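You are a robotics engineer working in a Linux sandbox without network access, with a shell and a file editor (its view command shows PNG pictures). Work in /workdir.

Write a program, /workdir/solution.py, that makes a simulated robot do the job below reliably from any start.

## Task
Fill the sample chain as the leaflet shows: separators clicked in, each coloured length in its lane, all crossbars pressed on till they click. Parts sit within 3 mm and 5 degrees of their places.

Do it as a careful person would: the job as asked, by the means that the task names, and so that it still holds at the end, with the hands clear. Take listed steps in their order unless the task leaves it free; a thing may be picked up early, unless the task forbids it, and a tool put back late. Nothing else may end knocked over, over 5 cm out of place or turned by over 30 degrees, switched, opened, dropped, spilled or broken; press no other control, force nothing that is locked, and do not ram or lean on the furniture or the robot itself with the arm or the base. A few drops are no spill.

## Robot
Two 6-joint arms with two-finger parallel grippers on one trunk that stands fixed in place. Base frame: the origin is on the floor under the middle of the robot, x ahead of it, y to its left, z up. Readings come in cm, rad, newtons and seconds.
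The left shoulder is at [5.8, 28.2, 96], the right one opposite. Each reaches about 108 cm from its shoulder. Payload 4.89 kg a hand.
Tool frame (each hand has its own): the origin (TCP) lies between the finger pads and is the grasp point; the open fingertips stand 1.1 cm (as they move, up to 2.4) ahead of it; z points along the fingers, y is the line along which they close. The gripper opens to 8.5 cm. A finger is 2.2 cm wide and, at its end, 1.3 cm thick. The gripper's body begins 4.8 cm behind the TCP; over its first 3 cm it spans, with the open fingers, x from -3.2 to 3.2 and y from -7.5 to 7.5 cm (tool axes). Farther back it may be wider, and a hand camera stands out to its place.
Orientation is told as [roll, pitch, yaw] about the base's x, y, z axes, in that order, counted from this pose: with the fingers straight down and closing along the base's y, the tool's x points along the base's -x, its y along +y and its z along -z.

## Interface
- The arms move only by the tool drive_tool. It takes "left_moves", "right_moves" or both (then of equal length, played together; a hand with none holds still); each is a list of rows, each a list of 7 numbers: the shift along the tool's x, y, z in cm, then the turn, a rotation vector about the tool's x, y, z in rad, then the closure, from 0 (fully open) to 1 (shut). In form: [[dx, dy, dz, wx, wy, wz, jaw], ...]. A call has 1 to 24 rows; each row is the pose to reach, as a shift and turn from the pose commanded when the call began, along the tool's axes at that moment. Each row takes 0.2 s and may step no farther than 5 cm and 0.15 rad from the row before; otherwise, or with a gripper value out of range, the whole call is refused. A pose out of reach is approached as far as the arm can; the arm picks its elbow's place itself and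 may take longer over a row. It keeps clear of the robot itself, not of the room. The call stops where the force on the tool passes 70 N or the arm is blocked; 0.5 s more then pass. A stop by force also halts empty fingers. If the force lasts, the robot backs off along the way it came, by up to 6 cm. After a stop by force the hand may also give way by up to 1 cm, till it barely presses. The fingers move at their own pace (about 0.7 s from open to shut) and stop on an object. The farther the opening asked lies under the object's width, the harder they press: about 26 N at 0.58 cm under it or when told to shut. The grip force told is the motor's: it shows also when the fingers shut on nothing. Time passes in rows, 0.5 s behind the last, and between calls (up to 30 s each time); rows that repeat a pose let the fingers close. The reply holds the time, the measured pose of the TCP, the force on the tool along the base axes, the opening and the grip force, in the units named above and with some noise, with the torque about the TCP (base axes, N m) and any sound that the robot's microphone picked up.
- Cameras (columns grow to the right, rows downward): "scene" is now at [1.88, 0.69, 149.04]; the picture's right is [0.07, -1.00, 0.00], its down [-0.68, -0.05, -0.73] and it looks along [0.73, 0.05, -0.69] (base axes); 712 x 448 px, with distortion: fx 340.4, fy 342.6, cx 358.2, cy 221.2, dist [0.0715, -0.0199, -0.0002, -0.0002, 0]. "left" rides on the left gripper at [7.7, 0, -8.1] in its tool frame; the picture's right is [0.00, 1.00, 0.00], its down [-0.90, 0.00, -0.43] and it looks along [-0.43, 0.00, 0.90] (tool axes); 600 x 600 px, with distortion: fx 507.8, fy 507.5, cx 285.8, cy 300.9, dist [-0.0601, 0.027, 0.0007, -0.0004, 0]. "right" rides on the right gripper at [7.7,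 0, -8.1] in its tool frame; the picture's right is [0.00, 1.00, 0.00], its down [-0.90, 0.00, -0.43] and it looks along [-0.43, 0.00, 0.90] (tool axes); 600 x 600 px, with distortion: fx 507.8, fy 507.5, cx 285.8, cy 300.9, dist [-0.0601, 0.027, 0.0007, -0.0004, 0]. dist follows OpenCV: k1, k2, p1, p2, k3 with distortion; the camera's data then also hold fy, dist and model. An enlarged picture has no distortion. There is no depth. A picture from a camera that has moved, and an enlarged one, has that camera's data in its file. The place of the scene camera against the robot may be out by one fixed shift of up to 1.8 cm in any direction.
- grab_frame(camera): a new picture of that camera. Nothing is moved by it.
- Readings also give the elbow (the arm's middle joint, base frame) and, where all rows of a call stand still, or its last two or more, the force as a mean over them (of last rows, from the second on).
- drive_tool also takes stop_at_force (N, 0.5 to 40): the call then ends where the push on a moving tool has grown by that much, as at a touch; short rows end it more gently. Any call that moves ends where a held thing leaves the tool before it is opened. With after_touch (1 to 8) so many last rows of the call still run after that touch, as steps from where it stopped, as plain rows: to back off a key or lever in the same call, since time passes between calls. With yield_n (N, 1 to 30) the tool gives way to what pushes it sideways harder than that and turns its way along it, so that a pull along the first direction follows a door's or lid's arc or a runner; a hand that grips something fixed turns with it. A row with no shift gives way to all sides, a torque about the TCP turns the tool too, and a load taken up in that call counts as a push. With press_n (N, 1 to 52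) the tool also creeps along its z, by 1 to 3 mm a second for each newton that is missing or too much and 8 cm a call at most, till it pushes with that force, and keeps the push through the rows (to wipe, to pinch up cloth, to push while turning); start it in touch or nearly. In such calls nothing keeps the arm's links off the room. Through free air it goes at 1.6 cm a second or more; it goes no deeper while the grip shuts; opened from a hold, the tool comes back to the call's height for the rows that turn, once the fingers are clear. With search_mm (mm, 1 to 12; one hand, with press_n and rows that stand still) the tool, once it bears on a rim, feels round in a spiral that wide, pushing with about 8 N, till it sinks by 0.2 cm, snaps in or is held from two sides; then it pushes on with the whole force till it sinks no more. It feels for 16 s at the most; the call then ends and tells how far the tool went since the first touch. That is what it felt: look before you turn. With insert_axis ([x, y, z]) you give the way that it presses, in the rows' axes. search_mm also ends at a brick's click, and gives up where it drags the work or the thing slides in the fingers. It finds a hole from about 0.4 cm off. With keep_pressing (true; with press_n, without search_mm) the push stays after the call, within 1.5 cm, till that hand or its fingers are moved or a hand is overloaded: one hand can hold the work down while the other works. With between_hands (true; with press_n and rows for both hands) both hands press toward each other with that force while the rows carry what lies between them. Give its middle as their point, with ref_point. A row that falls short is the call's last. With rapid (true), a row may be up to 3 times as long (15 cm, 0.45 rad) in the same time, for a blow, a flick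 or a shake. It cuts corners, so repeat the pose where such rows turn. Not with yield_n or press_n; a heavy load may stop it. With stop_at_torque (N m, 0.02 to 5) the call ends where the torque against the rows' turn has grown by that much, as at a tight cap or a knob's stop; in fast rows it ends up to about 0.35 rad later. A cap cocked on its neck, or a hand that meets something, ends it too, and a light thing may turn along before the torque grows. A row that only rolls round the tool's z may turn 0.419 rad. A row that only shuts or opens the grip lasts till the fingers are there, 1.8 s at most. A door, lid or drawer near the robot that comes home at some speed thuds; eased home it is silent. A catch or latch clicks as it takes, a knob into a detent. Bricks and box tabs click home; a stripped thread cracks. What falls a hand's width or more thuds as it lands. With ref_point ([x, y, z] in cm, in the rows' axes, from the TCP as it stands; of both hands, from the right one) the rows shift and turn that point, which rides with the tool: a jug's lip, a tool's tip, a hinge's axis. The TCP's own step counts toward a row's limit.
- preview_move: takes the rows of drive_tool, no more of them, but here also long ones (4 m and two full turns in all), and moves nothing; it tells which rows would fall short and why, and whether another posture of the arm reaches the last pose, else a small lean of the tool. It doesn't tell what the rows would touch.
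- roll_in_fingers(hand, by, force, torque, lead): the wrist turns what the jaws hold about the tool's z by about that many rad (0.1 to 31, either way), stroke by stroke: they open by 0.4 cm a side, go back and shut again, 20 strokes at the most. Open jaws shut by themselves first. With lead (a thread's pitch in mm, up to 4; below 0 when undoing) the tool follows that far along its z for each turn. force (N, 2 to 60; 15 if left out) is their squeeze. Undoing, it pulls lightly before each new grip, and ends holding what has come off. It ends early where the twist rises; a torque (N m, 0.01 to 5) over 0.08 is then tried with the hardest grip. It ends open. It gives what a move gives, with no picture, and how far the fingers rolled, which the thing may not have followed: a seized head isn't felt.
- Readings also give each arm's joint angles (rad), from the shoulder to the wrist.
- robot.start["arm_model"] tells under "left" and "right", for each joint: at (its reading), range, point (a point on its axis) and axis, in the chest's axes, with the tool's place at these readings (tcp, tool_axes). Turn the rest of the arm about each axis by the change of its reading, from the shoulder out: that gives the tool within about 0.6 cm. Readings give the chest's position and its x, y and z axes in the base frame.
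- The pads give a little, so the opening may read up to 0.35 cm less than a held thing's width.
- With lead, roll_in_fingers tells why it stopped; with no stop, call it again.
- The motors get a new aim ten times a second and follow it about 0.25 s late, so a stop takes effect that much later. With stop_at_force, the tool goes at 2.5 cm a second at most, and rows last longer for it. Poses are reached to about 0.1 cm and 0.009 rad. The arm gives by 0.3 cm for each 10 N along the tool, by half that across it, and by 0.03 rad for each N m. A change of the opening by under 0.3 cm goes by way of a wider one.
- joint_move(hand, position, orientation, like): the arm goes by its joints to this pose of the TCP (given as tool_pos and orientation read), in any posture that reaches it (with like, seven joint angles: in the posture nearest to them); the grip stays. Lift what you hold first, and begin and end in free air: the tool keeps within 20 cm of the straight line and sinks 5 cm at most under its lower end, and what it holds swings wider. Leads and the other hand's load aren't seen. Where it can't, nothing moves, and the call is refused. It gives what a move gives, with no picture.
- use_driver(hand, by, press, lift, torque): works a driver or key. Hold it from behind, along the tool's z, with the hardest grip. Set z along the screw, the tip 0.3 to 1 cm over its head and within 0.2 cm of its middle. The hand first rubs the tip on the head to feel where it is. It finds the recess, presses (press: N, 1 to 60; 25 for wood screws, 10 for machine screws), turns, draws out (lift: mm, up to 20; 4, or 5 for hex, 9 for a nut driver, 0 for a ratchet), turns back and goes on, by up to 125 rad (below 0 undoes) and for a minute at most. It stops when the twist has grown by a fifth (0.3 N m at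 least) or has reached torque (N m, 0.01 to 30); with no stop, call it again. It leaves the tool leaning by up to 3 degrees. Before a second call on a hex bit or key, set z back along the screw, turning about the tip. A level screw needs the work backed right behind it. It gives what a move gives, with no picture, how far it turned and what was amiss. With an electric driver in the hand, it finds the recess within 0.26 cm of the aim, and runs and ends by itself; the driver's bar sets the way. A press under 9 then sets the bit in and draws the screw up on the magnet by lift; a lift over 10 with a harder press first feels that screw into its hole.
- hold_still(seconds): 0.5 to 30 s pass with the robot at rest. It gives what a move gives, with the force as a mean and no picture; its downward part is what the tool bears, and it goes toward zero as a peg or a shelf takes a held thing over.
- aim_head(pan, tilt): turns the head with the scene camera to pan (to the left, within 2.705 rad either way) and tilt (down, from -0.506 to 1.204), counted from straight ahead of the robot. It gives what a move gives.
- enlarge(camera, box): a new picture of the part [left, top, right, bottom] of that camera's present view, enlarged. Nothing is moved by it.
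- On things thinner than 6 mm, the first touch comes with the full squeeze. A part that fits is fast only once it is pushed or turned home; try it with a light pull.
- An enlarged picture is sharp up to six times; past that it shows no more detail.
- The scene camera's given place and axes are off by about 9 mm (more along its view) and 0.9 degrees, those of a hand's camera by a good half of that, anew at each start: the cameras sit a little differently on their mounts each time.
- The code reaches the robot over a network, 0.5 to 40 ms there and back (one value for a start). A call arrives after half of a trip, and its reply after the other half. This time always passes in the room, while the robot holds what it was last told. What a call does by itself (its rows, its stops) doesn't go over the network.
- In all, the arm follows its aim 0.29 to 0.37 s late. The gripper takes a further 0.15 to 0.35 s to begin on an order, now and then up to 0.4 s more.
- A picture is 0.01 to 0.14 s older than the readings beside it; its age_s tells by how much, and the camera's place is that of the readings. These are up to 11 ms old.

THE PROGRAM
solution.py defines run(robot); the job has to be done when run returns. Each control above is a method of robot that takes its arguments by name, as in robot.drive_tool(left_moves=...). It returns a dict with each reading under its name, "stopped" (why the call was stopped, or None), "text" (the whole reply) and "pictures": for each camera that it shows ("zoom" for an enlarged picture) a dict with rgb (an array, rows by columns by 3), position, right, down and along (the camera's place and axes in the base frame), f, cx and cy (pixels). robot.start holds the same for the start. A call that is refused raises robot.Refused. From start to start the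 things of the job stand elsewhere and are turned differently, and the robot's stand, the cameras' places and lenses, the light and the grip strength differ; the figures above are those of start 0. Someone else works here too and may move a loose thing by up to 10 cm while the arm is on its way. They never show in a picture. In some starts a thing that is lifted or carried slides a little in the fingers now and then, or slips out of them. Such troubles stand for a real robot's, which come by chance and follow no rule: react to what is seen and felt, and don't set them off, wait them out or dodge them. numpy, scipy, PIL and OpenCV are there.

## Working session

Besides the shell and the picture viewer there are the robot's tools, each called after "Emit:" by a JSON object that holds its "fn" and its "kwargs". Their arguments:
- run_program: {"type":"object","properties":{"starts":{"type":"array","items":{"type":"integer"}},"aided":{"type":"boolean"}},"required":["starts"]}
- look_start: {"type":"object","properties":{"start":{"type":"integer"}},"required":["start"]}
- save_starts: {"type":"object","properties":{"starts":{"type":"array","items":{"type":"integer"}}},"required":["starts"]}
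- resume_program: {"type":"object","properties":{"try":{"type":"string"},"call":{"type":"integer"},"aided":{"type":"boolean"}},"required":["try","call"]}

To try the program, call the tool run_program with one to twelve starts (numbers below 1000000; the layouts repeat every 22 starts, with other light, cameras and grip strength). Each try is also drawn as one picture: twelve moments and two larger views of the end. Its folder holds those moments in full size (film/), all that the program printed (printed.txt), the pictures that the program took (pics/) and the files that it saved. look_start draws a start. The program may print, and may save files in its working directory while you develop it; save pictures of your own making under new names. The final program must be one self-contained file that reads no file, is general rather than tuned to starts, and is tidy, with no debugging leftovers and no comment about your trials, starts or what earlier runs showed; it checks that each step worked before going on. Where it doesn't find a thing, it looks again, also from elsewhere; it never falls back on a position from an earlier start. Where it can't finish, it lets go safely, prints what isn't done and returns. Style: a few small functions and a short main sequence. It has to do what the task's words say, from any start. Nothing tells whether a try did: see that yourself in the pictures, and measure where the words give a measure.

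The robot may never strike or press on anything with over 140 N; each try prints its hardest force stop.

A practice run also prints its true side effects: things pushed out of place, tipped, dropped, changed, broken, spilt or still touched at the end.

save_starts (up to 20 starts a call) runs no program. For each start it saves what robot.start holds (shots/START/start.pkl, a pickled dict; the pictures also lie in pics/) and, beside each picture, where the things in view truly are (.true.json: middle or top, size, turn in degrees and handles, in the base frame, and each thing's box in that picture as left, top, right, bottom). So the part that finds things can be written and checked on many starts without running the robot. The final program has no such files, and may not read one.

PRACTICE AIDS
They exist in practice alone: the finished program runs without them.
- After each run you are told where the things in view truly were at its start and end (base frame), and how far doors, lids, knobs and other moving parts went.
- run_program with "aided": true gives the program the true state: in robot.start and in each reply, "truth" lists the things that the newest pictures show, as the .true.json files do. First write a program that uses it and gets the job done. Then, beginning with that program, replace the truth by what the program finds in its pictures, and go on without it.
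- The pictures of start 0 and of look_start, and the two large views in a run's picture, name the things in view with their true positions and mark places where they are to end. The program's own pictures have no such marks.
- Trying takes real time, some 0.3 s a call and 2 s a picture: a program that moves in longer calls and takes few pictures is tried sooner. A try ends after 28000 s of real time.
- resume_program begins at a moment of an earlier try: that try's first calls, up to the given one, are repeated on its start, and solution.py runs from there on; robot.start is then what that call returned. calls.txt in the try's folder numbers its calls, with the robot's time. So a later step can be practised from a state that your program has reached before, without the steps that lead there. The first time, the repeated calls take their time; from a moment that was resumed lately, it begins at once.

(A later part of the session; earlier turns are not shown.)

Emit:
{"fn": "run_program", "kwargs": {"starts": [6,16,4,9,1,7,8,18,3,14,19], "aided": true}}

```text
start 6: the program ran to its end; ended at 1792 s after 598 calls; force stops 0; side effects: none; picture: runs/018_start6/film.png
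truly, at the start (base frame, cm): orange servo cable sample middle [95.4, -12.1, 76.2], turned -86.0 degrees; blue air hose sample middle [102.6, -11.6, 76.0], turned -86.0 degrees; grey control cable sample middle [99.0, -11.8, 76.1], turned -86.0 degrees; green encoder cable sample middle [91.8, -12.3, 76.0], turned -86.0 degrees; separator middle [78.7, 17.9, 76.3], turned -72.0 degrees; separator middle [80.4, 12.6, 76.3], turned -72.0 degrees; separator middle [83.0, 19.3, 76.3], turned -72.0 degrees; separator middle [84.7, 13.9, 76.3], turned -72.0 degrees; separator middle [87.3, 20.6, 76.3], turned -72.0 degrees; separator middle [89.0, 15.3, 76.3], turned -72.0 degrees; crossbar middle [77.9, -45.8, 75.7], turned 175.0 degrees; crossbar middle [83.4, -38.5, 75.7], turned 179.0 degrees; crossbar middle [79.8, -22.8, 75.6], turned 0.0 degrees; crossbar middle [72.2, -30.4, 75.2], turned 133.0 degrees; crossbar middle [103.7, -43.6, 74.6], turned 19.0 degrees; crossbar stand middle [85.6, -41.8, 74.9], turned -89.0 degrees
truly, at the end (base frame, cm): orange servo cable sample middle [95.4, -12.1, 76.2], turned -86.0 degrees; blue air hose sample middle [102.6, -11.6, 76.0], turned -86.0 degrees; grey control cable sample middle [99.0, -11.8, 76.1], turned -86.0 degrees; green encoder cable sample middle [91.8, -12.3, 76.0], turned -86.0 degrees; separator middle [81.1, -15.6, 76.7], turned -90.0 degrees; separator middle [85.5, 29.5, 74.3], turned 179.0 degrees; separator middle [83.0, 19.3, 76.3], turned -72.0 degrees; separator middle [84.7, 13.9, 76.3], turned -72.0 degrees; separator middle [78.5, -7.4, 75.3], turned 89.0 degrees; separator middle [89.0, 15.3, 76.3], turned -72.0 degrees; crossbar middle [77.9, -45.8, 75.7], turned 175.0 degrees; crossbar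 middle [83.4, -38.5, 75.7], turned 179.0 degrees; crossbar middle [75.6, 26.0, 74.6], turned -90.0 degrees; crossbar middle [73.5, -32.1, 74.6], turned 90.0 degrees; crossbar middle [103.7, -43.6, 74.6], turned 19.0 degrees
seated 1 calls 598 retries []

start 16: the program ran to its end; ended at 1787 s after 592 calls; force stops 0; side effects: none; picture: runs/018_start16/film.png
truly, at the start (base frame, cm): orange servo cable sample middle [92.3, 4.1, 76.2], turned -95.0 degrees; blue air hose sample middle [99.5, 3.5, 76.0], turned -95.0 degrees; grey control cable sample middle [95.9, 3.8, 76.1], turned -95.0 degrees; green encoder cable sample middle [88.7, 4.5, 76.0], turned -95.0 degrees; separator middle [65.6, 35.3, 76.3], turned -82.0 degrees; separator middle [66.4, 29.8, 76.3], turned -82.0 degrees; separator middle [70.1, 36.0, 76.3], turned -82.0 degrees; separator middle [70.9, 30.4, 76.3], turned -82.0 degrees; separator middle [74.5, 36.6, 76.3], turned -82.0 degrees; separator middle [75.3, 31.1, 76.3], turned -82.0 degrees; crossbar middle [64.2, -35.8, 74.6], turned 16.0 degrees; crossbar middle [92.7, -28.3, 74.9], turned -179.0 degrees; crossbar middle [85.0, -41.6, 74.6], turned -97.0 degrees; crossbar middle [98.7, -33.7, 74.6], turned -20.0 degrees; crossbar middle [64.6, -22.4, 74.6], turned -148.0 degrees; separator stand middle [70.5, 33.2, 74.6], turned -82.0 degrees
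truly, at the end (base frame, cm): orange servo cable sample middle [92.3, 4.1, 76.2], turned -95.0 degrees; blue air hose sample middle [99.5, 3.5, 76.0], turned -95.0 degrees; grey control cable sample middle [95.9, 3.8, 76.1], turned -95.0 degrees; green encoder cable sample middle [88.7, 4.5, 76.0], turned -95.0 degrees; separator middle [73.5, -5.6, 76.7], turned -90.0 degrees; separator middle [68.0, 23.7, 75.6], turned 97.0 degrees; separator middle [69.8, -4.6, 75.8], turned 179.0 degrees; separator middle [76.1, -5.6, 76.7], turned -90.0 degrees; separator middle [77.4, 37.4, 74.7], turned -80.0 degrees; separator middle [73.6, 35.3, 75.3], turned 121.0 degrees; crossbar middle [64.2, -35.8, 74.6], turned 16.0 degrees; crossbar middle [92.7, -28.3, 74.9], turned -179.0 degrees; crossbar middle [85.0, -41.6, 74.6], turned -97.0 degrees; crossbar middle [98.7, -33.7, 74.6], turned -20.0 degrees; crossbar middle [64.6, -22.4, 74.6], turned -148.0 degrees
seated 2 calls 592 retries ['the fingers missed the separator.']

start 4: the program ran to its end; ended at 969 s after 491 calls; force stops 0; side effects: none; picture: runs/018_start4/film.png
truly, at the start (base frame, cm): orange servo cable sample middle [88.2, 7.5, 76.2], turned -89.0 degrees; blue air hose sample middle [95.4, 7.6, 76.0], turned -89.0 degrees; grey control cable sample middle [100.8, -0.4, 74.7], turned -91.0 degrees; green encoder cable sample middle [84.6, 7.4, 76.0], turned -89.0 degrees; separator middle [67.3, 41.3, 76.3], turned -87.0 degrees; separator middle [67.7, 35.7, 76.3], turned -87.0 degrees; separator middle [71.8, 41.5, 76.3], turned -87.0 degrees; separator middle [72.1, 35.9, 76.3], turned -87.0 degrees; separator middle [76.3, 41.8, 76.3], turned -87.0 degrees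; separator middle [76.6, 36.2, 76.3], turned -87.0 degrees; crossbar middle [67.6, -13.6, 75.2], turned 107.0 degrees; crossbar middle [81.9, -37.2, 74.6], turned 149.0 degrees; crossbar middle [64.4, -25.8, 74.6], turned -25.0 degrees; crossbar middle [88.1, -18.2, 74.6], turned -110.0 degrees; crossbar middle [97.4, -34.4, 74.6], turned 150.0 degrees; separator stand middle [72.0, 38.7, 74.6], turned -87.0 degrees
truly, at the end (base frame, cm): orange servo cable sample middle [88.2, 7.5, 76.2], turned -89.0 degrees; blue air hose sample middle [95.4, 7.6, 76.0], turned -89.0 degrees; grey control cable sample middle [100.8, -0.4, 74.7], turned -91.0 degrees; green encoder cable sample middle [84.6, 7.4, 76.0], turned -89.0 degrees; separator middle [67.3, 41.3, 76.3], turned -87.0 degrees; separator middle [68.7, 29.1, 75.6], turned -89.0 degrees; separator middle [70.9, -0.7, 77.0], turned -90.0 degrees; separator middle [76.1, -0.6, 76.7], turned -90.0 degrees; separator middle [73.5, -0.6, 76.7], turned -90.0 degrees; separator middle [82.9, 29.5, 74.3], turned -1.0 degrees; crossbar middle [74.5, 27.0, 74.6], turned 90.0 degrees; crossbar middle [81.9, -37.2, 74.6], turned 149.0 degrees; crossbar middle [64.4, -25.8, 74.6], turned -25.0 degrees; crossbar middle [88.1, -18.2, 74.6], turned -110.0 degrees; crossbar middle [97.4, -34.4, 74.6], turned 150.0 degrees; cable rest middle [90.0, 7.5, 75.0], turned -89.0 degrees
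~~~~~~~~~~~~~~~~~~~^^^
  File "solution.py", line 1348, in run
    fill(bench)
    ~~~~^^^^^^^
  File "solution.py", line 1331, in fill
    advance(bench)
    ~~~~~~~^^^^^^^
  File "solution.py", line 1509, in advance
    return _advance(bench)
  File "solution.py", line 1389, in w
    pre=before(*a,**k) if before else None
        ~~~~~~^^^^^^^^
  File "solution.py", line 1427, in _adv
    if _S['fails']>_S.get('maxfail',6): raise RuntimeError('too many failures (dev)')
                                        ^^^^^^^^^^^^^^^^^^^^^^^^^^^^^^^^^^^^^^^^^^^^^
RuntimeError: too many failures (dev)

seated 2 calls 491 retries ['the separator has been moved.', 'the separator has been moved.', 'the separator has been moved.', 'the separator has been moved.', 'the separator has been moved.', 'the separator has been moved.']

start 9: the program ran to its end; ended at 1969 s after 614 calls; force stops 0; side effects: none; picture: runs/018_start9/film.png
truly, at the start (base frame, cm): orange servo cable sample middle [90.6, 19.8, 76.2], turned -97.0 degrees; blue air hose sample middle [97.7, 19.0, 76.0], turned -97.0 degrees; grey control cable sample middle [94.2, 19.4, 76.1], turned -97.0 degrees; green encoder cable sample middle [87.0, 20.3, 76.0], turned -97.0 degrees; separator middle [69.0, 37.5, 76.3], turned -85.0 degrees; separator middle [69.5, 31.9, 76.3], turned -85.0 degrees; separator middle [73.5, 37.9, 76.3], turned -85.0 degrees; separator middle [74.0, 32.4, 76.3], turned -85.0 degrees; separator middle [78.0, 38.4, 76.3], turned -85.0 degrees; separator middle [78.5, 32.8, 76.3], turned -85.0 degrees; crossbar middle [67.1, -12.4, 74.6], turned -119.0 degrees; crossbar middle [69.9, -25.2, 75.7], turned -13.0 degrees; crossbar middle [76.5, -3.4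, 75.6], turned -174.0 degrees; crossbar middle [94.7, -30.3, 74.6], turned -155.0 degrees; crossbar middle [94.7, -10.7, 74.6], turned 74.0 degrees; crossbar stand middle [74.5, -25.4, 74.9], turned -101.0 degrees
truly, at the end (base frame, cm): orange servo cable sample middle [90.6, 19.8, 76.2], turned -97.0 degrees; blue air hose sample middle [97.7, 19.0, 76.0], turned -97.0 degrees; grey control cable sample middle [94.2, 19.4, 76.1], turned -97.0 degrees; green encoder cable sample middle [87.0, 20.3, 76.0], turned -97.0 degrees; separator middle [69.0, 37.5, 76.3], turned -85.0 degrees; separator middle [93.0, 0.1, 74.3], turned 47.0 degrees; separator middle [73.5, 37.9, 76.3], turned -85.0 degrees; separator middle [76.1, 4.4, 76.7], turned -90.0 degrees; separator middle [72.4, 1.3, 75.3], turned -88.0 degrees; separator middle [73.5, 4.4, 76.7], turned -90.0 degrees; crossbar middle [67.1, -12.4, 74.6], turned -119.0 degrees; crossbar middle [69.9, -25.2, 75.7], turned -13.0 degrees; crossbar middle [84.1, -16.0, 74.6], turned 90.0 degrees; crossbar middle [94.7, -30.3, 74.6], turned -155.0 degrees; crossbar middle [94.7, -10.7, 74.6], turned 74.0 degrees
seated 2 calls 614 retries ['the separator slipped out.']

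start 1: the program ran to its end; ended at 1655 s after 584 calls; force stops 0; side effects: none; picture: runs/018_start1/film.png
truly, at the start (base frame, cm): orange servo cable sample middle [90.5, -1.3, 76.2], turned -104.0 degrees; blue air hose sample middle [97.5, -3.1, 76.0], turned -104.0 degrees; grey control cable sample middle [94.0, -2.2, 76.1], turned -104.0 degrees; green encoder cable sample middle [87.0, -0.5, 76.0], turned -104.0 degrees; separator middle [81.5, 26.4, 76.3], turned -63.0 degrees; separator middle [84.0, 21.4, 76.3], turned -63.0 degrees; separator middle [85.5, 28.4, 76.3], turned -63.0 degrees; separator middle [88.0, 23.4, 76.3], turned -63.0 degrees; separator middle [89.5, 30.5, 76.3], turned -63.0 degrees; separator middle [92.0, 25.4, 76.3], turned -63.0 degrees; crossbar middle [78.7, -32.5, 75.7], turned -34.0 degrees; crossbar middle [84.7, -37.1, 75.7], turned 166.0 degrees; crossbar middle [64.2, -33.8, 74.6], turned -1.0 degrees; crossbar middle [95.3, -42.0, 75.7], turned 162.0 degrees; crossbar middle [95.0, -25.0, 74.6], turned -61.0 degrees; crossbar stand middle [86.1, -37.4, 74.9], turned -98.0 degrees
truly, at the end (base frame, cm): orange servo cable sample middle [90.5, -1.3, 76.2], turned -104.0 degrees; blue air hose sample middle [97.5, -3.1, 76.0], turned -104.0 degrees; grey control cable sample middle [94.0, -2.2, 76.1], turned -104.0 degrees; green encoder cable sample middle [87.0, -0.5, 76.0], turned -104.0 degrees; separator middle [73.5, -10.6, 76.7], turned 90.0 degrees; separator middle [84.0, 21.4, 76.3], turned -63.0 degrees; separator middle [76.1, -10.6, 76.7], turned -90.0 degrees; separator middle [75.6, 3.4, 75.3], turned -102.0 degrees; separator middle [82.5, 12.8, 74.8], turned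 -89.0 degrees; separator middle [92.0, 25.4, 76.3], turned -63.0 degrees; crossbar middle [78.7, -32.5, 75.7], turned -34.0 degrees; crossbar middle [84.7, -37.1, 75.7], turned 166.0 degrees; crossbar middle [64.2, -33.8, 74.6], turned -1.0 degrees; crossbar middle [95.3, -42.0, 75.7], turned 162.0 degrees; crossbar middle [95.0, -25.0, 74.6], turned -61.0 degrees
seated 2 calls 584 retries ['the fingers missed the separator.']

start 7: the program ran to its end; ended at 1513 s after 756 calls; force stops 0; side effects: none; picture: runs/018_start7/film.png
truly, at the start (base frame, cm): orange servo cable sample middle [92.8, 13.6, 76.2], turned -91.0 degrees; blue air hose sample middle [100.0, 13.5, 76.0], turned -91.0 degrees; grey control cable sample middle [96.4, 13.6, 76.1], turned -91.0 degrees; green encoder cable sample middle [89.2, 13.7, 76.0], turned -91.0 degrees; separator middle [69.8, 48.4, 76.3], turned -56.0 degrees; separator middle [73.0, 43.8, 76.3], turned -56.0 degrees; separator middle [73.5, 50.9, 76.3], turned -56.0 degrees; separator middle [76.7, 46.3, 76.3], turned -56.0 degrees; separator middle [77.3, 53.5, 76.3], turned -56.0 degrees; separator middle [80.4, 48.8, 76.3], turned -56.0 degrees; crossbar middle [95.8, -10.7, 74.6], turned -151.0 degrees; crossbar middle [61.5, -6.4, 74.6], turned -5.0 degrees; crossbar middle [81.9, -23.1, 75.7], turned 177.0 degrees; crossbar middle [74.4, -4.5, 75.2], turned -108.0 degrees; crossbar middle [102.3, -20.2, 74.6], turned -92.0 degrees; separator stand middle [75.1, 48.6, 74.6], turned -56.0 degrees
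truly, at the end (base frame, cm): orange servo cable sample middle [92.8, 13.6, 76.2], turned -91.0 degrees; blue air hose sample middle [100.0, 13.5, 76.0], turned -91.0 degrees; grey control cable sample middle [96.4, 13.6, 76.1], turned -91.0 degrees; green encoder cable sample middle [89.2, 13.7, 76.0], turned -91.0 degrees; separator middle [67.8, 50.9, 74.7], turned 34.0 degrees; separator middle [70.9, 9.4, 76.7], turned -90.0 degrees; separator middle [76.1, 9.4, 76.7], turned -89.0 degrees; separator middle [73.5, 20.6, 76.7], turned -90.0 degrees; separator middle [76.1, 20.6, 76.7], turned 90.0 degrees; separator middle [73.5, 9.4, 76.7], turned -90.0 degrees; crossbar middle [95.8, -10.7, 74.6], turned -151.0 degrees; crossbar middle [61.5, -6.4, 74.6], turned -5.0 degrees; crossbar middle [81.9, -23.1, 75.7], turned 177.0 degrees; crossbar middle [76.4, -7.0, 74.6], turned -90.0 degrees; crossbar middle [102.3, -20.2, 74.6], turned -92.0 degrees; separator stand middle [75.1, 48.7, 74.6], turned -56.0 degrees
~~~~~~~~~~~~~~~~~~~^^^
  File "solution.py", line 1348, in run
    fill(bench)
    ~~~~^^^^^^^
  File "solution.py", line 1331, in fill
    advance(bench)
    ~~~~~~~^^^^^^^
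  File "solution.py", line 1509, in advance
    return _advance(bench)
  File "solution.py", line 1389, in w
    pre=before(*a,**k) if before else None
        ~~~~~~^^^^^^^^
  File "solution.py", line 1427, in _adv
    if _S['fails']>_S.get('maxfail',6): raise RuntimeError('too many failures (dev)')
                                        ^^^^^^^^^^^^^^^^^^^^^^^^^^^^^^^^^^^^^^^^^^^^^
RuntimeError: too many failures (dev)

seated 5 calls 756 retries ['the separator slipped out.', 'the fingers missed the separator.', 'the separator has been moved.', 'the separator has been moved.', 'the separator has been moved.', 'the separator has been moved.']

start 8: the program ran to its end; ended at 995 s after 496 calls; force stops 0; side effects: none; picture: runs/018_start8/film.png
truly, at the start (base frame, cm): orange servo cable sample middle [90.3, 1.5, 76.2], turned -104.0 degrees; blue air hose sample middle [97.3, -0.2, 76.0], turned -104.0 degrees; grey control cable sample middle [93.8, 0.6, 76.1], turned -104.0 degrees; green encoder cable sample middle [86.8, 2.3, 76.0], turned -104.0 degrees; separator middle [69.7, 37.4, 76.3], turned -103.0 degrees; separator middle [68.4, 31.9, 76.3], turned -103.0 degrees; separator middle [74.1, 36.4, 76.3], turned -103.0 degrees; separator middle [72.8, 30.9, 76.3], turned -103.0 degrees; separator middle [78.4, 35.4, 76.3], turned -103.0 degrees; separator middle [77.2, 29.9, 76.3], turned -103.0 degrees; crossbar middle [65.8, -24.8, 74.9], turned 91.0 degrees; crossbar middle [98.0, -25.8, 74.6], turned -126.0 degrees; crossbar middle [71.9, -30.1, 75.1], turned -102.0 degrees; crossbar middle [86.1, -41.7, 74.6], turned -113.0 degrees; crossbar middle [87.5, -29.9, 75.7], turned -1.0 degrees; separator stand middle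 [73.4, 33.6, 74.6], turned -103.0 degrees
truly, at the end (base frame, cm): orange servo cable sample middle [69.6, 0.0, 76.4], turned -90.0 degrees; blue air hose sample middle [72.1, 0.0, 76.2], turned -90.0 degrees; grey control cable sample middle [74.7, 0.0, 76.3], turned -91.0 degrees; green encoder cable sample middle [77.3, 0.0, 76.2], turned -90.0 degrees; separator middle [70.9, 5.6, 76.7], turned -90.0 degrees; separator middle [70.9, -5.6, 76.7], turned -90.0 degrees; separator middle [73.5, 5.6, 76.7], turned -89.0 degrees; separator middle [73.5, -5.6, 76.7], turned -90.0 degrees; separator middle [76.1, 5.6, 76.7], turned -90.0 degrees; separator middle [76.1, -5.6, 76.7], turned -90.0 degrees; crossbar middle [73.5, 5.6, 78.4], turned 90.0 degrees; crossbar middle [73.5, 11.2, 78.4], turned -90.0 degrees; crossbar middle [73.5, -11.2, 78.4], turned -90.0 degrees; crossbar middle [73.5, -5.6, 78.4], turned -90.0 degrees; crossbar middle [73.5, 0.0, 78.4], turned 90.0 degrees
seated 15 calls 496 retries []

start 18: the program ran to its end; ended at 946 s after 483 calls; force stops 0; side effects: none; picture: runs/018_start18/film.png
truly, at the start (base frame, cm): orange servo cable sample middle [90.8, 11.1, 76.2], turned -77.0 degrees; blue air hose sample middle [97.8, 12.7, 76.0], turned -77.0 degrees; grey control cable sample middle [94.3, 11.9, 76.1], turned -77.0 degrees; green encoder cable sample middle [87.3, 10.3, 76.0], turned -77.0 degrees; separator middle [67.8, 34.5, 76.3], turned -103.0 degrees; separator middle [66.6, 29.0, 76.3], turned -103.0 degrees; separator middle [72.2, 33.5, 76.3], turned -103.0 degrees; separator middle [71.0, 28.0, 76.3], turned -103.0 degrees; separator middle [76.6, 32.5, 76.3], turned -103.0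 degrees; separator middle [75.4, 27.0, 76.3], turned -103.0 degrees; crossbar middle [79.6, -31.6, 75.1], turned 101.0 degrees; crossbar middle [72.4, -13.8, 75.2], turned 128.0 degrees; crossbar middle [90.1, -32.0, 75.6], turned 179.0 degrees; crossbar middle [96.0, -11.5, 74.6], turned 71.0 degrees; crossbar middle [99.8, -28.2, 74.9], turned -119.0 degrees; separator stand middle [71.6, 30.7, 74.6], turned -103.0 degrees
truly, at the end (base frame, cm): orange servo cable sample middle [69.5, 5.0, 76.4], turned -90.0 degrees; blue air hose sample middle [72.2, 5.0, 76.2], turned -89.0 degrees; grey control cable sample middle [74.9, 5.0, 76.3], turned -90.0 degrees; green encoder cable sample middle [77.4, 4.9, 76.2], turned -90.0 degrees; separator middle [70.9, 10.6, 76.7], turned -90.0 degrees; separator middle [70.9, -0.6, 76.7], turned -90.0 degrees; separator middle [73.5, 10.6, 76.7], turned -90.0 degrees; separator middle [73.5, -0.6, 76.7], turned -90.0 degrees; separator middle [76.1, 10.6, 76.7], turned -90.0 degrees; separator middle [76.1, -0.6, 76.7], turned -90.0 degrees; crossbar middle [73.5, -6.2, 78.4], turned -90.0 degrees; crossbar middle [73.5, -0.6, 78.4], turned 90.0 degrees; crossbar middle [73.5, 5.0, 78.4], turned -90.0 degrees; crossbar middle [73.5, 10.6, 78.4], turned 90.0 degrees; crossbar middle [73.5, 16.2, 78.4], turned -90.0 degrees
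seated 15 calls 483 retries []

start 3: the program ran to its end; ended at 1264 s after 627 calls; force stops 0; side effects: none; picture: runs/018_start3/film.png
truly, at the start (base frame, cm): orange servo cable sample middle [96.5, 15.6, 76.2], turned -99.0 degrees; blue air hose sample middle [103.6, 14.5, 76.0], turned -99.0 degrees; grey control cable sample middle [100.1, 15.1, 76.1], turned -99.0 degrees; green encoder cable sample middle [93.0, 16.1, 76.0], turned -99.0 degrees; separator middle [71.5, 40.6, 76.3], turned -99.0 degrees; separator middle [70.6, 35.1, 76.3], turned -99.0 degrees; separator middle [76.0, 39.8, 76.3], turned -99.0 degrees; separator middle [75.0, 34.3, 76.3], turned -99.0 degrees; separator middle [80.4, 39.1, 76.3], turned -99.0 degrees; separator middle [79.5, 33.6, 76.3], turned -99.0 degrees; crossbar middle [74.2, -14.7, 74.8], turned -101.0 degrees; crossbar middle [69.9, -37.3, 74.6], turned -153.0 degrees; crossbar middle [81.0, -35.9, 75.2], turned 155.0 degrees; crossbar middle [88.6, -21.0, 75.4], turned 155.0 degrees; crossbar middle [105.8, -10.5, 74.6], turned 3.0 degrees; separator stand middle [75.5, 37.1, 74.6], turned -99.0 degrees
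truly, at the end (base frame, cm): orange servo cable sample middle [74.5, 4.9, 76.4], turned -90.0 degrees; blue air hose sample middle [77.3, 5.0, 76.2], turned -90.0 degrees; grey control cable sample middle [79.9, 5.0, 76.3], turned -90.0 degrees; green encoder cable sample middle [82.6, 5.0, 76.2], turned -90.0 degrees; separator middle [75.9, 10.6, 76.7], turned -90.0 degrees; separator middle [75.9, -0.6, 76.7], turned -90.0 degrees; separator middle [78.5, 10.6, 76.7], turned -90.0 degrees; separator middle [78.5, -0.6, 76.7], turned -90.0 degrees; separator middle [81.1, 10.6, 76.7], turned -91.0 degrees; separator middle [81.1, -0.6, 76.7], turned -90.0 degrees; crossbar middle [78.5, 16.2, 78.4], turned 90.0 degrees; crossbar middle [78.5, 5.0, 78.4], turned -90.0 degrees; crossbar middle [78.5, -0.6, 78.4], turned 90.0 degrees; crossbar middle [78.5, 10.6, 78.4], turned 90.0 degrees; crossbar middle [107.5, -10.7, 74.6], turned 3.0 degrees; crossbar stand middle [81.8, -27.4, 74.9], turned -81.0 degrees
~~~~~~~~~~~~~~~~~~~^^^
  File "solution.py", line 1348, in run
    fill(bench)
    ~~~~^^^^^^^
  File "solution.py", line 1331, in fill
    advance(bench)
    ~~~~~~~^^^^^^^
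  File "solution.py", line 1509, in advance
    return _advance(bench)
  File "solution.py", line 1389, in w
    pre=before(*a,**k) if before else None
        ~~~~~~^^^^^^^^
  File "solution.py", line 1427, in _adv
    if _S['fails']>_S.get('maxfail',6): raise RuntimeError('too many failures (dev)')
                                        ^^^^^^^^^^^^^^^^^^^^^^^^^^^^^^^^^^^^^^^^^^^^^
RuntimeError: too many failures (dev)

seated 14 calls 627 retries ['no crossbar could be found or reached.', 'no crossbar could be found or reached.', 'no crossbar could be found or reached.', 'no crossbar could be found or reached.', 'no crossbar could be found or reached.', 'no crossbar could be found or reached.']

start 14: the program ran to its end; ended at 1078 s after 533 calls; force stops 0; side effects: none; picture: runs/018_start14/film.png
truly, at the start (base frame, cm): orange servo cable sample middle [94.2, 12.8, 76.2], turned -96.0 degrees; blue air hose sample middle [101.3, 12.0, 76.0], turned -96.0 degrees; grey control cable sample middle [97.7, 12.4, 76.1], turned -96.0 degrees; green encoder cable sample middle [90.6, 13.2, 76.0], turned -96.0 degrees; separator middle [80.0, 41.9, 76.3], turned -63.0 degrees; separator middle [82.5, 36.9, 76.3], turned -63.0 degrees; separator middle [84.0, 43.9, 76.3], turned -63.0 degrees; separator middle [86.5, 38.9, 76.3], turned -63.0 degrees; separator middle [88.0, 45.9, 76.3], turned -63.0 degrees; separator middle [90.5, 40.9, 76.3], turned -63.0 degrees; crossbar middle [67.6, -4.5, 74.6], turned -13.0 degrees; crossbar middle [84.9, -22.5, 75.7], turned 6.0 degrees; crossbar middle [74.5, -34.8, 74.6], turned 115.0 degrees; crossbar middle [76.5, -21.9, 75.7], turned -35.0 degrees; crossbar middle [100.2, -28.1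, 74.9], turned -133.0 degrees; crossbar stand middle [84.6, -25.0, 74.9], turned -84.0 degrees
truly, at the end (base frame, cm): orange servo cable sample middle [74.7, 10.0, 76.4], turned -90.0 degrees; blue air hose sample middle [77.3, 9.9, 76.2], turned -90.0 degrees; grey control cable sample middle [79.8, 10.1, 76.3], turned -90.0 degrees; green encoder cable sample middle [82.5, 10.0, 76.2], turned -90.0 degrees; separator middle [75.9, 4.4, 76.7], turned -90.0 degrees; separator middle [75.9, 15.6, 76.7], turned -90.0 degrees; separator middle [78.5, 4.4, 76.7], turned -90.0 degrees; separator middle [78.5, 15.6, 76.7], turned -90.0 degrees; separator middle [81.1, 4.4, 76.7], turned -90.0 degrees; separator middle [81.1, 15.6, 76.7], turned -90.0 degrees; crossbar middle [78.5, 10.0, 78.4], turned 90.0 degrees; crossbar middle [78.5, 4.4, 78.4], turned 90.0 degrees; crossbar middle [78.5, 21.2, 78.4], turned -90.0 degrees; crossbar middle [78.5, 15.6, 78.4], turned -90.0 degrees; crossbar middle [78.5, -1.2, 78.4], turned -90.0 degrees
seated 15 calls 533 retries ['the orange length slipped out.']

start 19: the program ran to its end; ended at 1119 s after 547 calls; force stops 0; side effects: none; picture: runs/018_start19/film.png
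truly, at the start (base frame, cm): orange servo cable sample middle [90.4, 9.0, 76.2], turned -90.0 degrees; blue air hose sample middle [97.6, 9.0, 76.0], turned -90.0 degrees; grey control cable sample middle [94.0, 9.0, 76.1], turned -90.0 degrees; green encoder cable sample middle [86.8, 9.0, 76.0], turned -90.0 degrees; separator middle [67.2, 36.4, 76.3], turned -60.0 degrees; separator middle [70.0, 31.5, 76.3], turned -60.0 degrees; separator middle [71.1, 38.6, 76.3], turned -60.0 degrees; separator middle [73.9, 33.8, 76.3], turned -60.0 degrees; separator middle [74.9, 40.9, 76.3], turned -60.0 degrees; separator middle [77.8, 36.1, 76.3], turned -60.0 degrees; crossbar middle [71.7, -29.2, 75.4], turned 137.0 degrees; crossbar middle [63.6, -15.7, 74.6], turned 11.0 degrees; crossbar middle [91.3, -34.3, 74.6], turned 121.0 degrees; crossbar middle [74.4, -3.3, 75.6], turned 3.0 degrees; crossbar middle [89.1, -17.3, 75.5], turned 133.0 degrees; crossbar stand middle [83.7, -22.6, 74.9], turned -83.0 degrees
truly, at the end (base frame, cm): orange servo cable sample middle [69.7, 5.0, 76.4], turned -90.0 degrees; blue air hose sample middle [72.1, 5.0, 76.2], turned -89.0 degrees; grey control cable sample middle [74.8, 4.9, 76.3], turned -90.0 degrees; green encoder cable sample middle [77.3, 5.0, 76.2], turned -90.0 degrees; separator middle [70.9, -0.6, 76.7], turned -90.0 degrees; separator middle [70.9, 10.6, 76.7], turned -90.0 degrees; separator middle [73.5, -0.6, 76.7], turned -90.0 degrees; separator middle [73.5, 10.6, 76.7], turned -90.0 degrees; separator middle [76.1, -0.6, 76.7], turned -90.0 degrees; separator middle [76.1, 10.6, 76.7], turned -90.0 degrees; crossbar middle [73.5, -0.6, 78.4], turned 90.0 degrees; crossbar middle [73.5,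 -6.2, 78.4], turned 90.0 degrees; crossbar middle [73.5, 5.0, 78.4], turned 90.0 degrees; crossbar middle [73.5, 10.6, 78.4], turned 90.0 degrees; crossbar middle [73.5, 16.2, 78.4], turned 90.0 degrees
seated 15 calls 547 retries ['the separator slipped out.']
```

```bash
cd /workdir; ls; ls runs | tail -15; wc -l src/*.py
```

```text
dev
pics
runs
shots
solution.py
src
start0
tmp
017_start5
017_start6
017_start8
017_start9
018_start1
018_start14
018_start16
018_start18
018_start19
018_start3
018_start4
018_start6
018_start7
018_start8
018_start9
   96 src/a_core.py
  167 src/b_things.py
  196 src/c_pictures.py
  180 src/d_arms.py
   91 src/e_chain.py
   98 src/f_parts.py
  113 src/g_plan.py
  113 src/h_bench.py
  245 src/i_actions.py
   56 src/z_main.py
 1355 total
```

```bash
cd /workdir; cat src/a_*.py src/b_*.py
```

```text
"""Fill the sample chain: six separators, four coloured lengths, five crossbars.

Lengths are in cm. All poses are 4 x 4 matrices in the chain's frame: origin on the bench
under the chain's middle, x across the chain (away from the robot), y along it, z up.
"""
import contextlib
import functools
import itertools
from collections import namedtuple
from dataclasses import dataclass

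import cv2
import numpy as np
from scipy.optimize import least_squares
from scipy.spatial.distance import cdist
from scipy.spatial.transform import Rotation

X, Y, Z = np.eye(3)
BENCH_HEIGHT = 74.0
FINGERS_DOWN = np.diag([-1.0, 1.0, -1.0, 1.0])
FULL_OPENING = 8.5
SAFE_Z = 6.5

FLOOR_Z, WALL_Z = 1.6, 5.0
LINKS = (-11.2, -5.6, 0.0, 5.6, 11.2)
SCREWS = np.array([[sx * x, sy * y, z] for x, y, z in ((6.9, 11.2, 2.5), (6.8, 17.3, 1.5))
                   for sx in (-1, 1) for sy in (-1, 1)])


class Failed(Exception):
    """A step did not work."""


# ---------------------------------------------------------------- geometry

def unit(v):
    return np.asarray(v, float) / (np.linalg.norm(v, axis=-1, keepdims=True) + 1e-12)


def dot(a, b):
    return np.sum(a * b, axis=-1)


def pose(place=(0, 0, 0), axes=np.eye(3)):
    result = np.zeros(np.broadcast_shapes(np.shape(place)[:-1], np.shape(axes)[:-2]) + (4, 4))
    result[..., :3, :3], result[..., :3, 3], result[..., 3, 3] = axes, place, 1
    return result


def slide(direction, by=1.0):
    return pose(np.multiply.outer(by, direction))


def spin(axis, by=1.0):
    return pose(axes=Rotation.from_rotvec(np.multiply.outer(by, axis)).as_matrix())


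def step(six):
    """The pose of a shift and a rotation vector."""
    return slide(six[:3]) @ spin(six[3:])


def step_of(p):
    return np.r_[p[:3, 3], Rotation.from_matrix(p[:3, :3]).as_rotvec()]


def angle_between(a, b):
    return np.arccos(np.clip((np.sum(a[..., :3, :3] * b[..., :3, :3], axis=(-1, -2)) - 1) / 2, -1, 1))


inverse = np.linalg.inv


def apply(p, points):
    """The points moved by a pose, or by each of many poses."""
    return np.asarray(points, float) @ np.swapaxes(p[..., :3, :3], -1, -2) + (p[:, None] if p.ndim > 2 else p)[..., :3, 3]


def lifted(p, by):
    return slide(Z, by) @ p


def span(low, high, spacing):
    return np.linspace(low, high, int(np.ceil(abs(high - low) / spacing - 1e-6)) + 1)


def lattice(*values):
    return np.stack(np.meshgrid(*values, indexing="ij"), -1).reshape(-1, len(values)).astype(float)


def plane(xs, ys, z):
    return lattice(xs, ys, [z]).reshape(len(xs), len(ys), 3)


CAMERA = slide([7.7, 0.0, -8.1]) @ spin(Y, -0.447) @ spin(Z, np.pi / 2)
EITHER_WAY = spin(Z, [0, np.pi])


# ---------------------------------------------------------------- the things on the bench

def boxes(*sizes):
    """Boxes given as (middle x, middle y, length in x, length in y, bottom, top)."""
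    return np.array([[[x - a / 2, y - b / 2, low], [x + a / 2, y + b / 2, high]] for x, y, a, b, low, high in sizes])


def skin(shape, spacing):
    """Points all over the boxes' faces."""
    grids = [(lattice(*(span(a, b, spacing) for a, b in box.T)), box) for box in shape]
    return np.vstack([grid[np.isclose(grid[:, None], box).any((1, 2))] for grid, box in grids])


@dataclass(eq=False)
class Kind:
    """The form and colour of a thing. Its first boxes make its body; a part has depths at which it is gripped."""
    name: str
    colour: str
    shape: np.ndarray
    depths: tuple = ()
    round: bool = False
    body: int = 1

    @property
    def size(self):
        return np.ptp(self.shape[:self.body], axis=(0, 1))

    @property
    def middle(self):
        return self.shape[:self.body, 0].min(0) + self.size / 2

    @property
    def rest(self):
        """The height of its origin when it stands on the bench."""
        return -self.shape[:, 0, 2].min()

    def points(self):
        return skin(self.shape, 0.4)

    def core(self):
        """Points well within its body."""
        return self.middle + self.size * lattice(*(span(-0.35, 0.35, 0.5 / s) for s in self.size))

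    def edges(self):
        """Points on the edges of its body, each with its direction and its two faces' normals."""
        found = []
        for box, a, first, second in itertools.product(self.shape[:self.body], range(3), (-1, 1), (-1, 1)):
            half, (along, b, c) = np.ptp(box, axis=0) / 2, np.roll(np.eye(3), -a, axis=0)
            for share in span(-1, 1, max(0.06, 0.15 / half[a]))[1:-1]:
                found.append((box.mean(0) + half * (share * along + first * b + second * c), along, first * b, second * c))
        return np.swapaxes(found, 0, 1)


@dataclass(eq=False)
class Thing:
    kind: Kind
    at: np.ndarray
    measured: bool = False

    @property
    def place(self):
        return self.at[:3, 3]

    @property
    def points(self):
        return apply(self.at, self.kind.points)

    @property
    def width(self):
        """Its size along y, the line along which the fingers close if it is in the tool's frame."""
        return round(self.kind.size[abs(self.at[1, :3]).argmax()], 1)


CHAIN = Kind("chain", "dark", boxes(*[(side * 5.4, 0, 0.8, 32, 1.0, WALL_Z) for side in (-1, 1)],
                                    *[(0, link, 10, 2.4, 1.0, FLOOR_Z) for link in LINKS]))
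PLATE = Kind("plate", "pale", boxes((0, 0, 15.8, 36.8, 0, 1.0), *[(x, y, 0.9, 0.9, 1.0, z) for x, y, z in SCREWS],
                                    *[(x, y, 2.2, 2.4, 1.0, 2.0) for x, y, z in SCREWS[:4]]))
BACKDROP = Kind("leaflet and bins", "pale", boxes((48, 0, 29, 54, 0, 3), (49, 0, 27, 54, 3, 8), (50, 0, 24, 150, 0, 12),
                                                  (50, 0, 24, 54, 12, 17), (52, 0, 20, 54, 17, 34)))
SOCKETS = lattice([-4.5, 0, 4.5], [-2.8, 2.8], [3.3])
STAND = Kind("stand", "blue", boxes((0, 0, 14, 11, -0.6, 0), *[(x, y, 1.3, 2.4, 0, 0.6) for x, y, _ in SOCKETS]))
TRAY = Kind("tray", "yellow", boxes((0, 0, 22.4, 10, -0.4, 0), *[(0, y, 22.4, 0.8, 0, 1.4) for y in (-3.2, 3.2)]))
RACK = Kind("rack", "yellow", boxes((0, 0, 24.4, 14.4, -0.4, 0), *[(x, 0, 2.2, 14.4, 0, 1.7) for x in (-11.1, 11.1)]))
SEPARATOR = Kind("separator", "pale", boxes((0, 0, 0.4, 2.0, -2.5, 0), (0, 0, 0.7, 2.2, -2.7, -2.5),
                                            (0, 0, 0.4, 1.4, -3.2, -2.7)),
                 (1.6, 1.2, 0.9, 0.7, 0.55, 0.45, 0.35, 0.12, 0.01), body=3)
BAR = Kind("crossbar", "dark", boxes((0, 0, 11.6, 2.0, -0.6, 0), *[(x, 0, 0.36, 1.4, -1.3, -0.6) for x in (-4.8, 4.8)]),
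           (0.9, 0.75, 0.6, 0.5, 0.4))

SLOTS = [slide([x, y, 4.3]) for y in (-5.6, 5.6) for x in (2.6, 0, -2.6)]
NOTCHES = [slide([0, link, WALL_Z]) for link in (-5.6, 5.6, 0.0, 11.2, -11.2)]
LANES = {Kind(f"{colour} length", colour, boxes((0, 0, 34, 2 * r, -r, r)), (r + 0.55, r + 0.35), round=True):
         slide([x, 0, FLOOR_Z + r]) @ spin(Z, np.pi / 2)
         for colour, r, x in (("blue", 0.6, -1.3), ("grey", 0.7, 1.3), ("orange", 0.8, -3.9), ("green", 0.6, 3.9))}
SEATS = [(SEPARATOR, slot) for slot in SLOTS] + list(LANES.items()) + [(BAR, notch) for notch in NOTCHES]
FIXED = [Thing(kind, np.eye(4)) for kind in (CHAIN, PLATE, BACKDROP)]


def upper_face(thing):
    """The frame, within the thing's own, of the face of its body that looks up, and the body's half size in it."""
    turns = np.vstack([spin(Y, np.arange(4) * np.pi / 2), spin(X, [-np.pi / 2, np.pi / 2])])
    turn = turns[(thing.at @ turns)[:, 2, 2].argmax()]
    half = abs(thing.kind.size @ turn[:3, :3]) / 2
    return slide(thing.kind.middle) @ turn @ slide(Z, half[2]), half


def upright(thing):
    return thing.at[2, 2] > 0.7


def on_edge(thing):
    return thing.kind is BAR and abs(thing.at[2, 1]) > 0.65


def fingertip(opening):
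    """How far the fingertips stand ahead of the TCP."""
    return np.sqrt(5.75 ** 2 - (opening / 2 - 0.57) ** 2) - 3.33


@functools.cache
def hand(opening):
    """The gripper as a kind of thing, in the tool's frame."""
    tip, half = fingertip(opening), opening / 2
    fingers = [(0, side * (half + 0.65), 2.2, 1.3, tip - 3.9, tip) for side in (-1, 1)]
    knuckles = [(0, side * (half + 2.55), 2.6, 2.5, tip - 4.5, tip - min(2.45 + opening / 4, 3.25)) for side in (-1, 1)]
    links = [(0, side * (half + 1.55), 3.6, 3.1, tip - 6.0, tip - 3.7) for side in (-1, 1)]
    body = [(0, 0, 4, 12.6 + 0.32 * opening, -7.5, -3.4), (-0.8, 0, 9.4, 9, -12, -7.5), (7.8, 0, 4.2, 2.8, -12, -7.4)]
    kind = Kind("hand", "dark", boxes(*fingers, *knuckles, *links, *body))
    kind.points = np.vstack([skin(kind.shape[:2], 0.45), skin(kind.shape[2:6], 0.9), skin(kind.shape[6:], 2.0)])
    return kind


class Relief:
    """The height of whatever stands on the bench, cell by cell."""

    CELL, CORNER = 0.1, np.array([-20.0, -72.0])

    def __init__(self, things):
        self.heights, self.widened = np.zeros((640, 1440), np.float32), {}
        for thing in things:
            for box in thing.kind.shape:
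                self.add(box, thing.at, thing.kind.round)

    def add(self, box, at, rounded):
        cells = np.ix_(*(np.arange(c.min(), c.max() + 1) for c in self.cells(apply(at, lattice(*box.T)))))
        along_x, along_y, upward, origin = inverse(at)[:3].T[..., None, None]
        ground = origin + sum(way * (corner + self.CELL * c) for way, corner, c in zip((along_x, along_y), self.CORNER, cells))
        crossings = (box[..., None, None] - ground) / (upward + 1e-9)
        bottom, top = crossings.min(0).max(0), crossings.max(0).min(0)
        sunk = box[1, 1] - np.sqrt(np.maximum(box[1, 1] ** 2 - ground[1] ** 2, 0)) if rounded else 0
        self.heights[cells] = np.maximum(self.heights[cells], (top - sunk) * (bottom < top))

    def cells(self, points):
        return tuple(np.clip((points[..., k] - self.CORNER[k]) / self.CELL + 0.5, 0, size - 1).astype(int)
                     for k, size in enumerate(self.heights.shape))

    def gap(self, points, margin):
        """How far the points stay above everything within the margin of them."""
        size = 2 * int(round(margin / self.CELL)) + 1
        if size not in self.widened:
            self.widened[size] = cv2.dilate(self.heights, np.ones((size, size), np.uint8))
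        return (points[..., 2] - self.widened[size][self.cells(points)]).min(-1)
```

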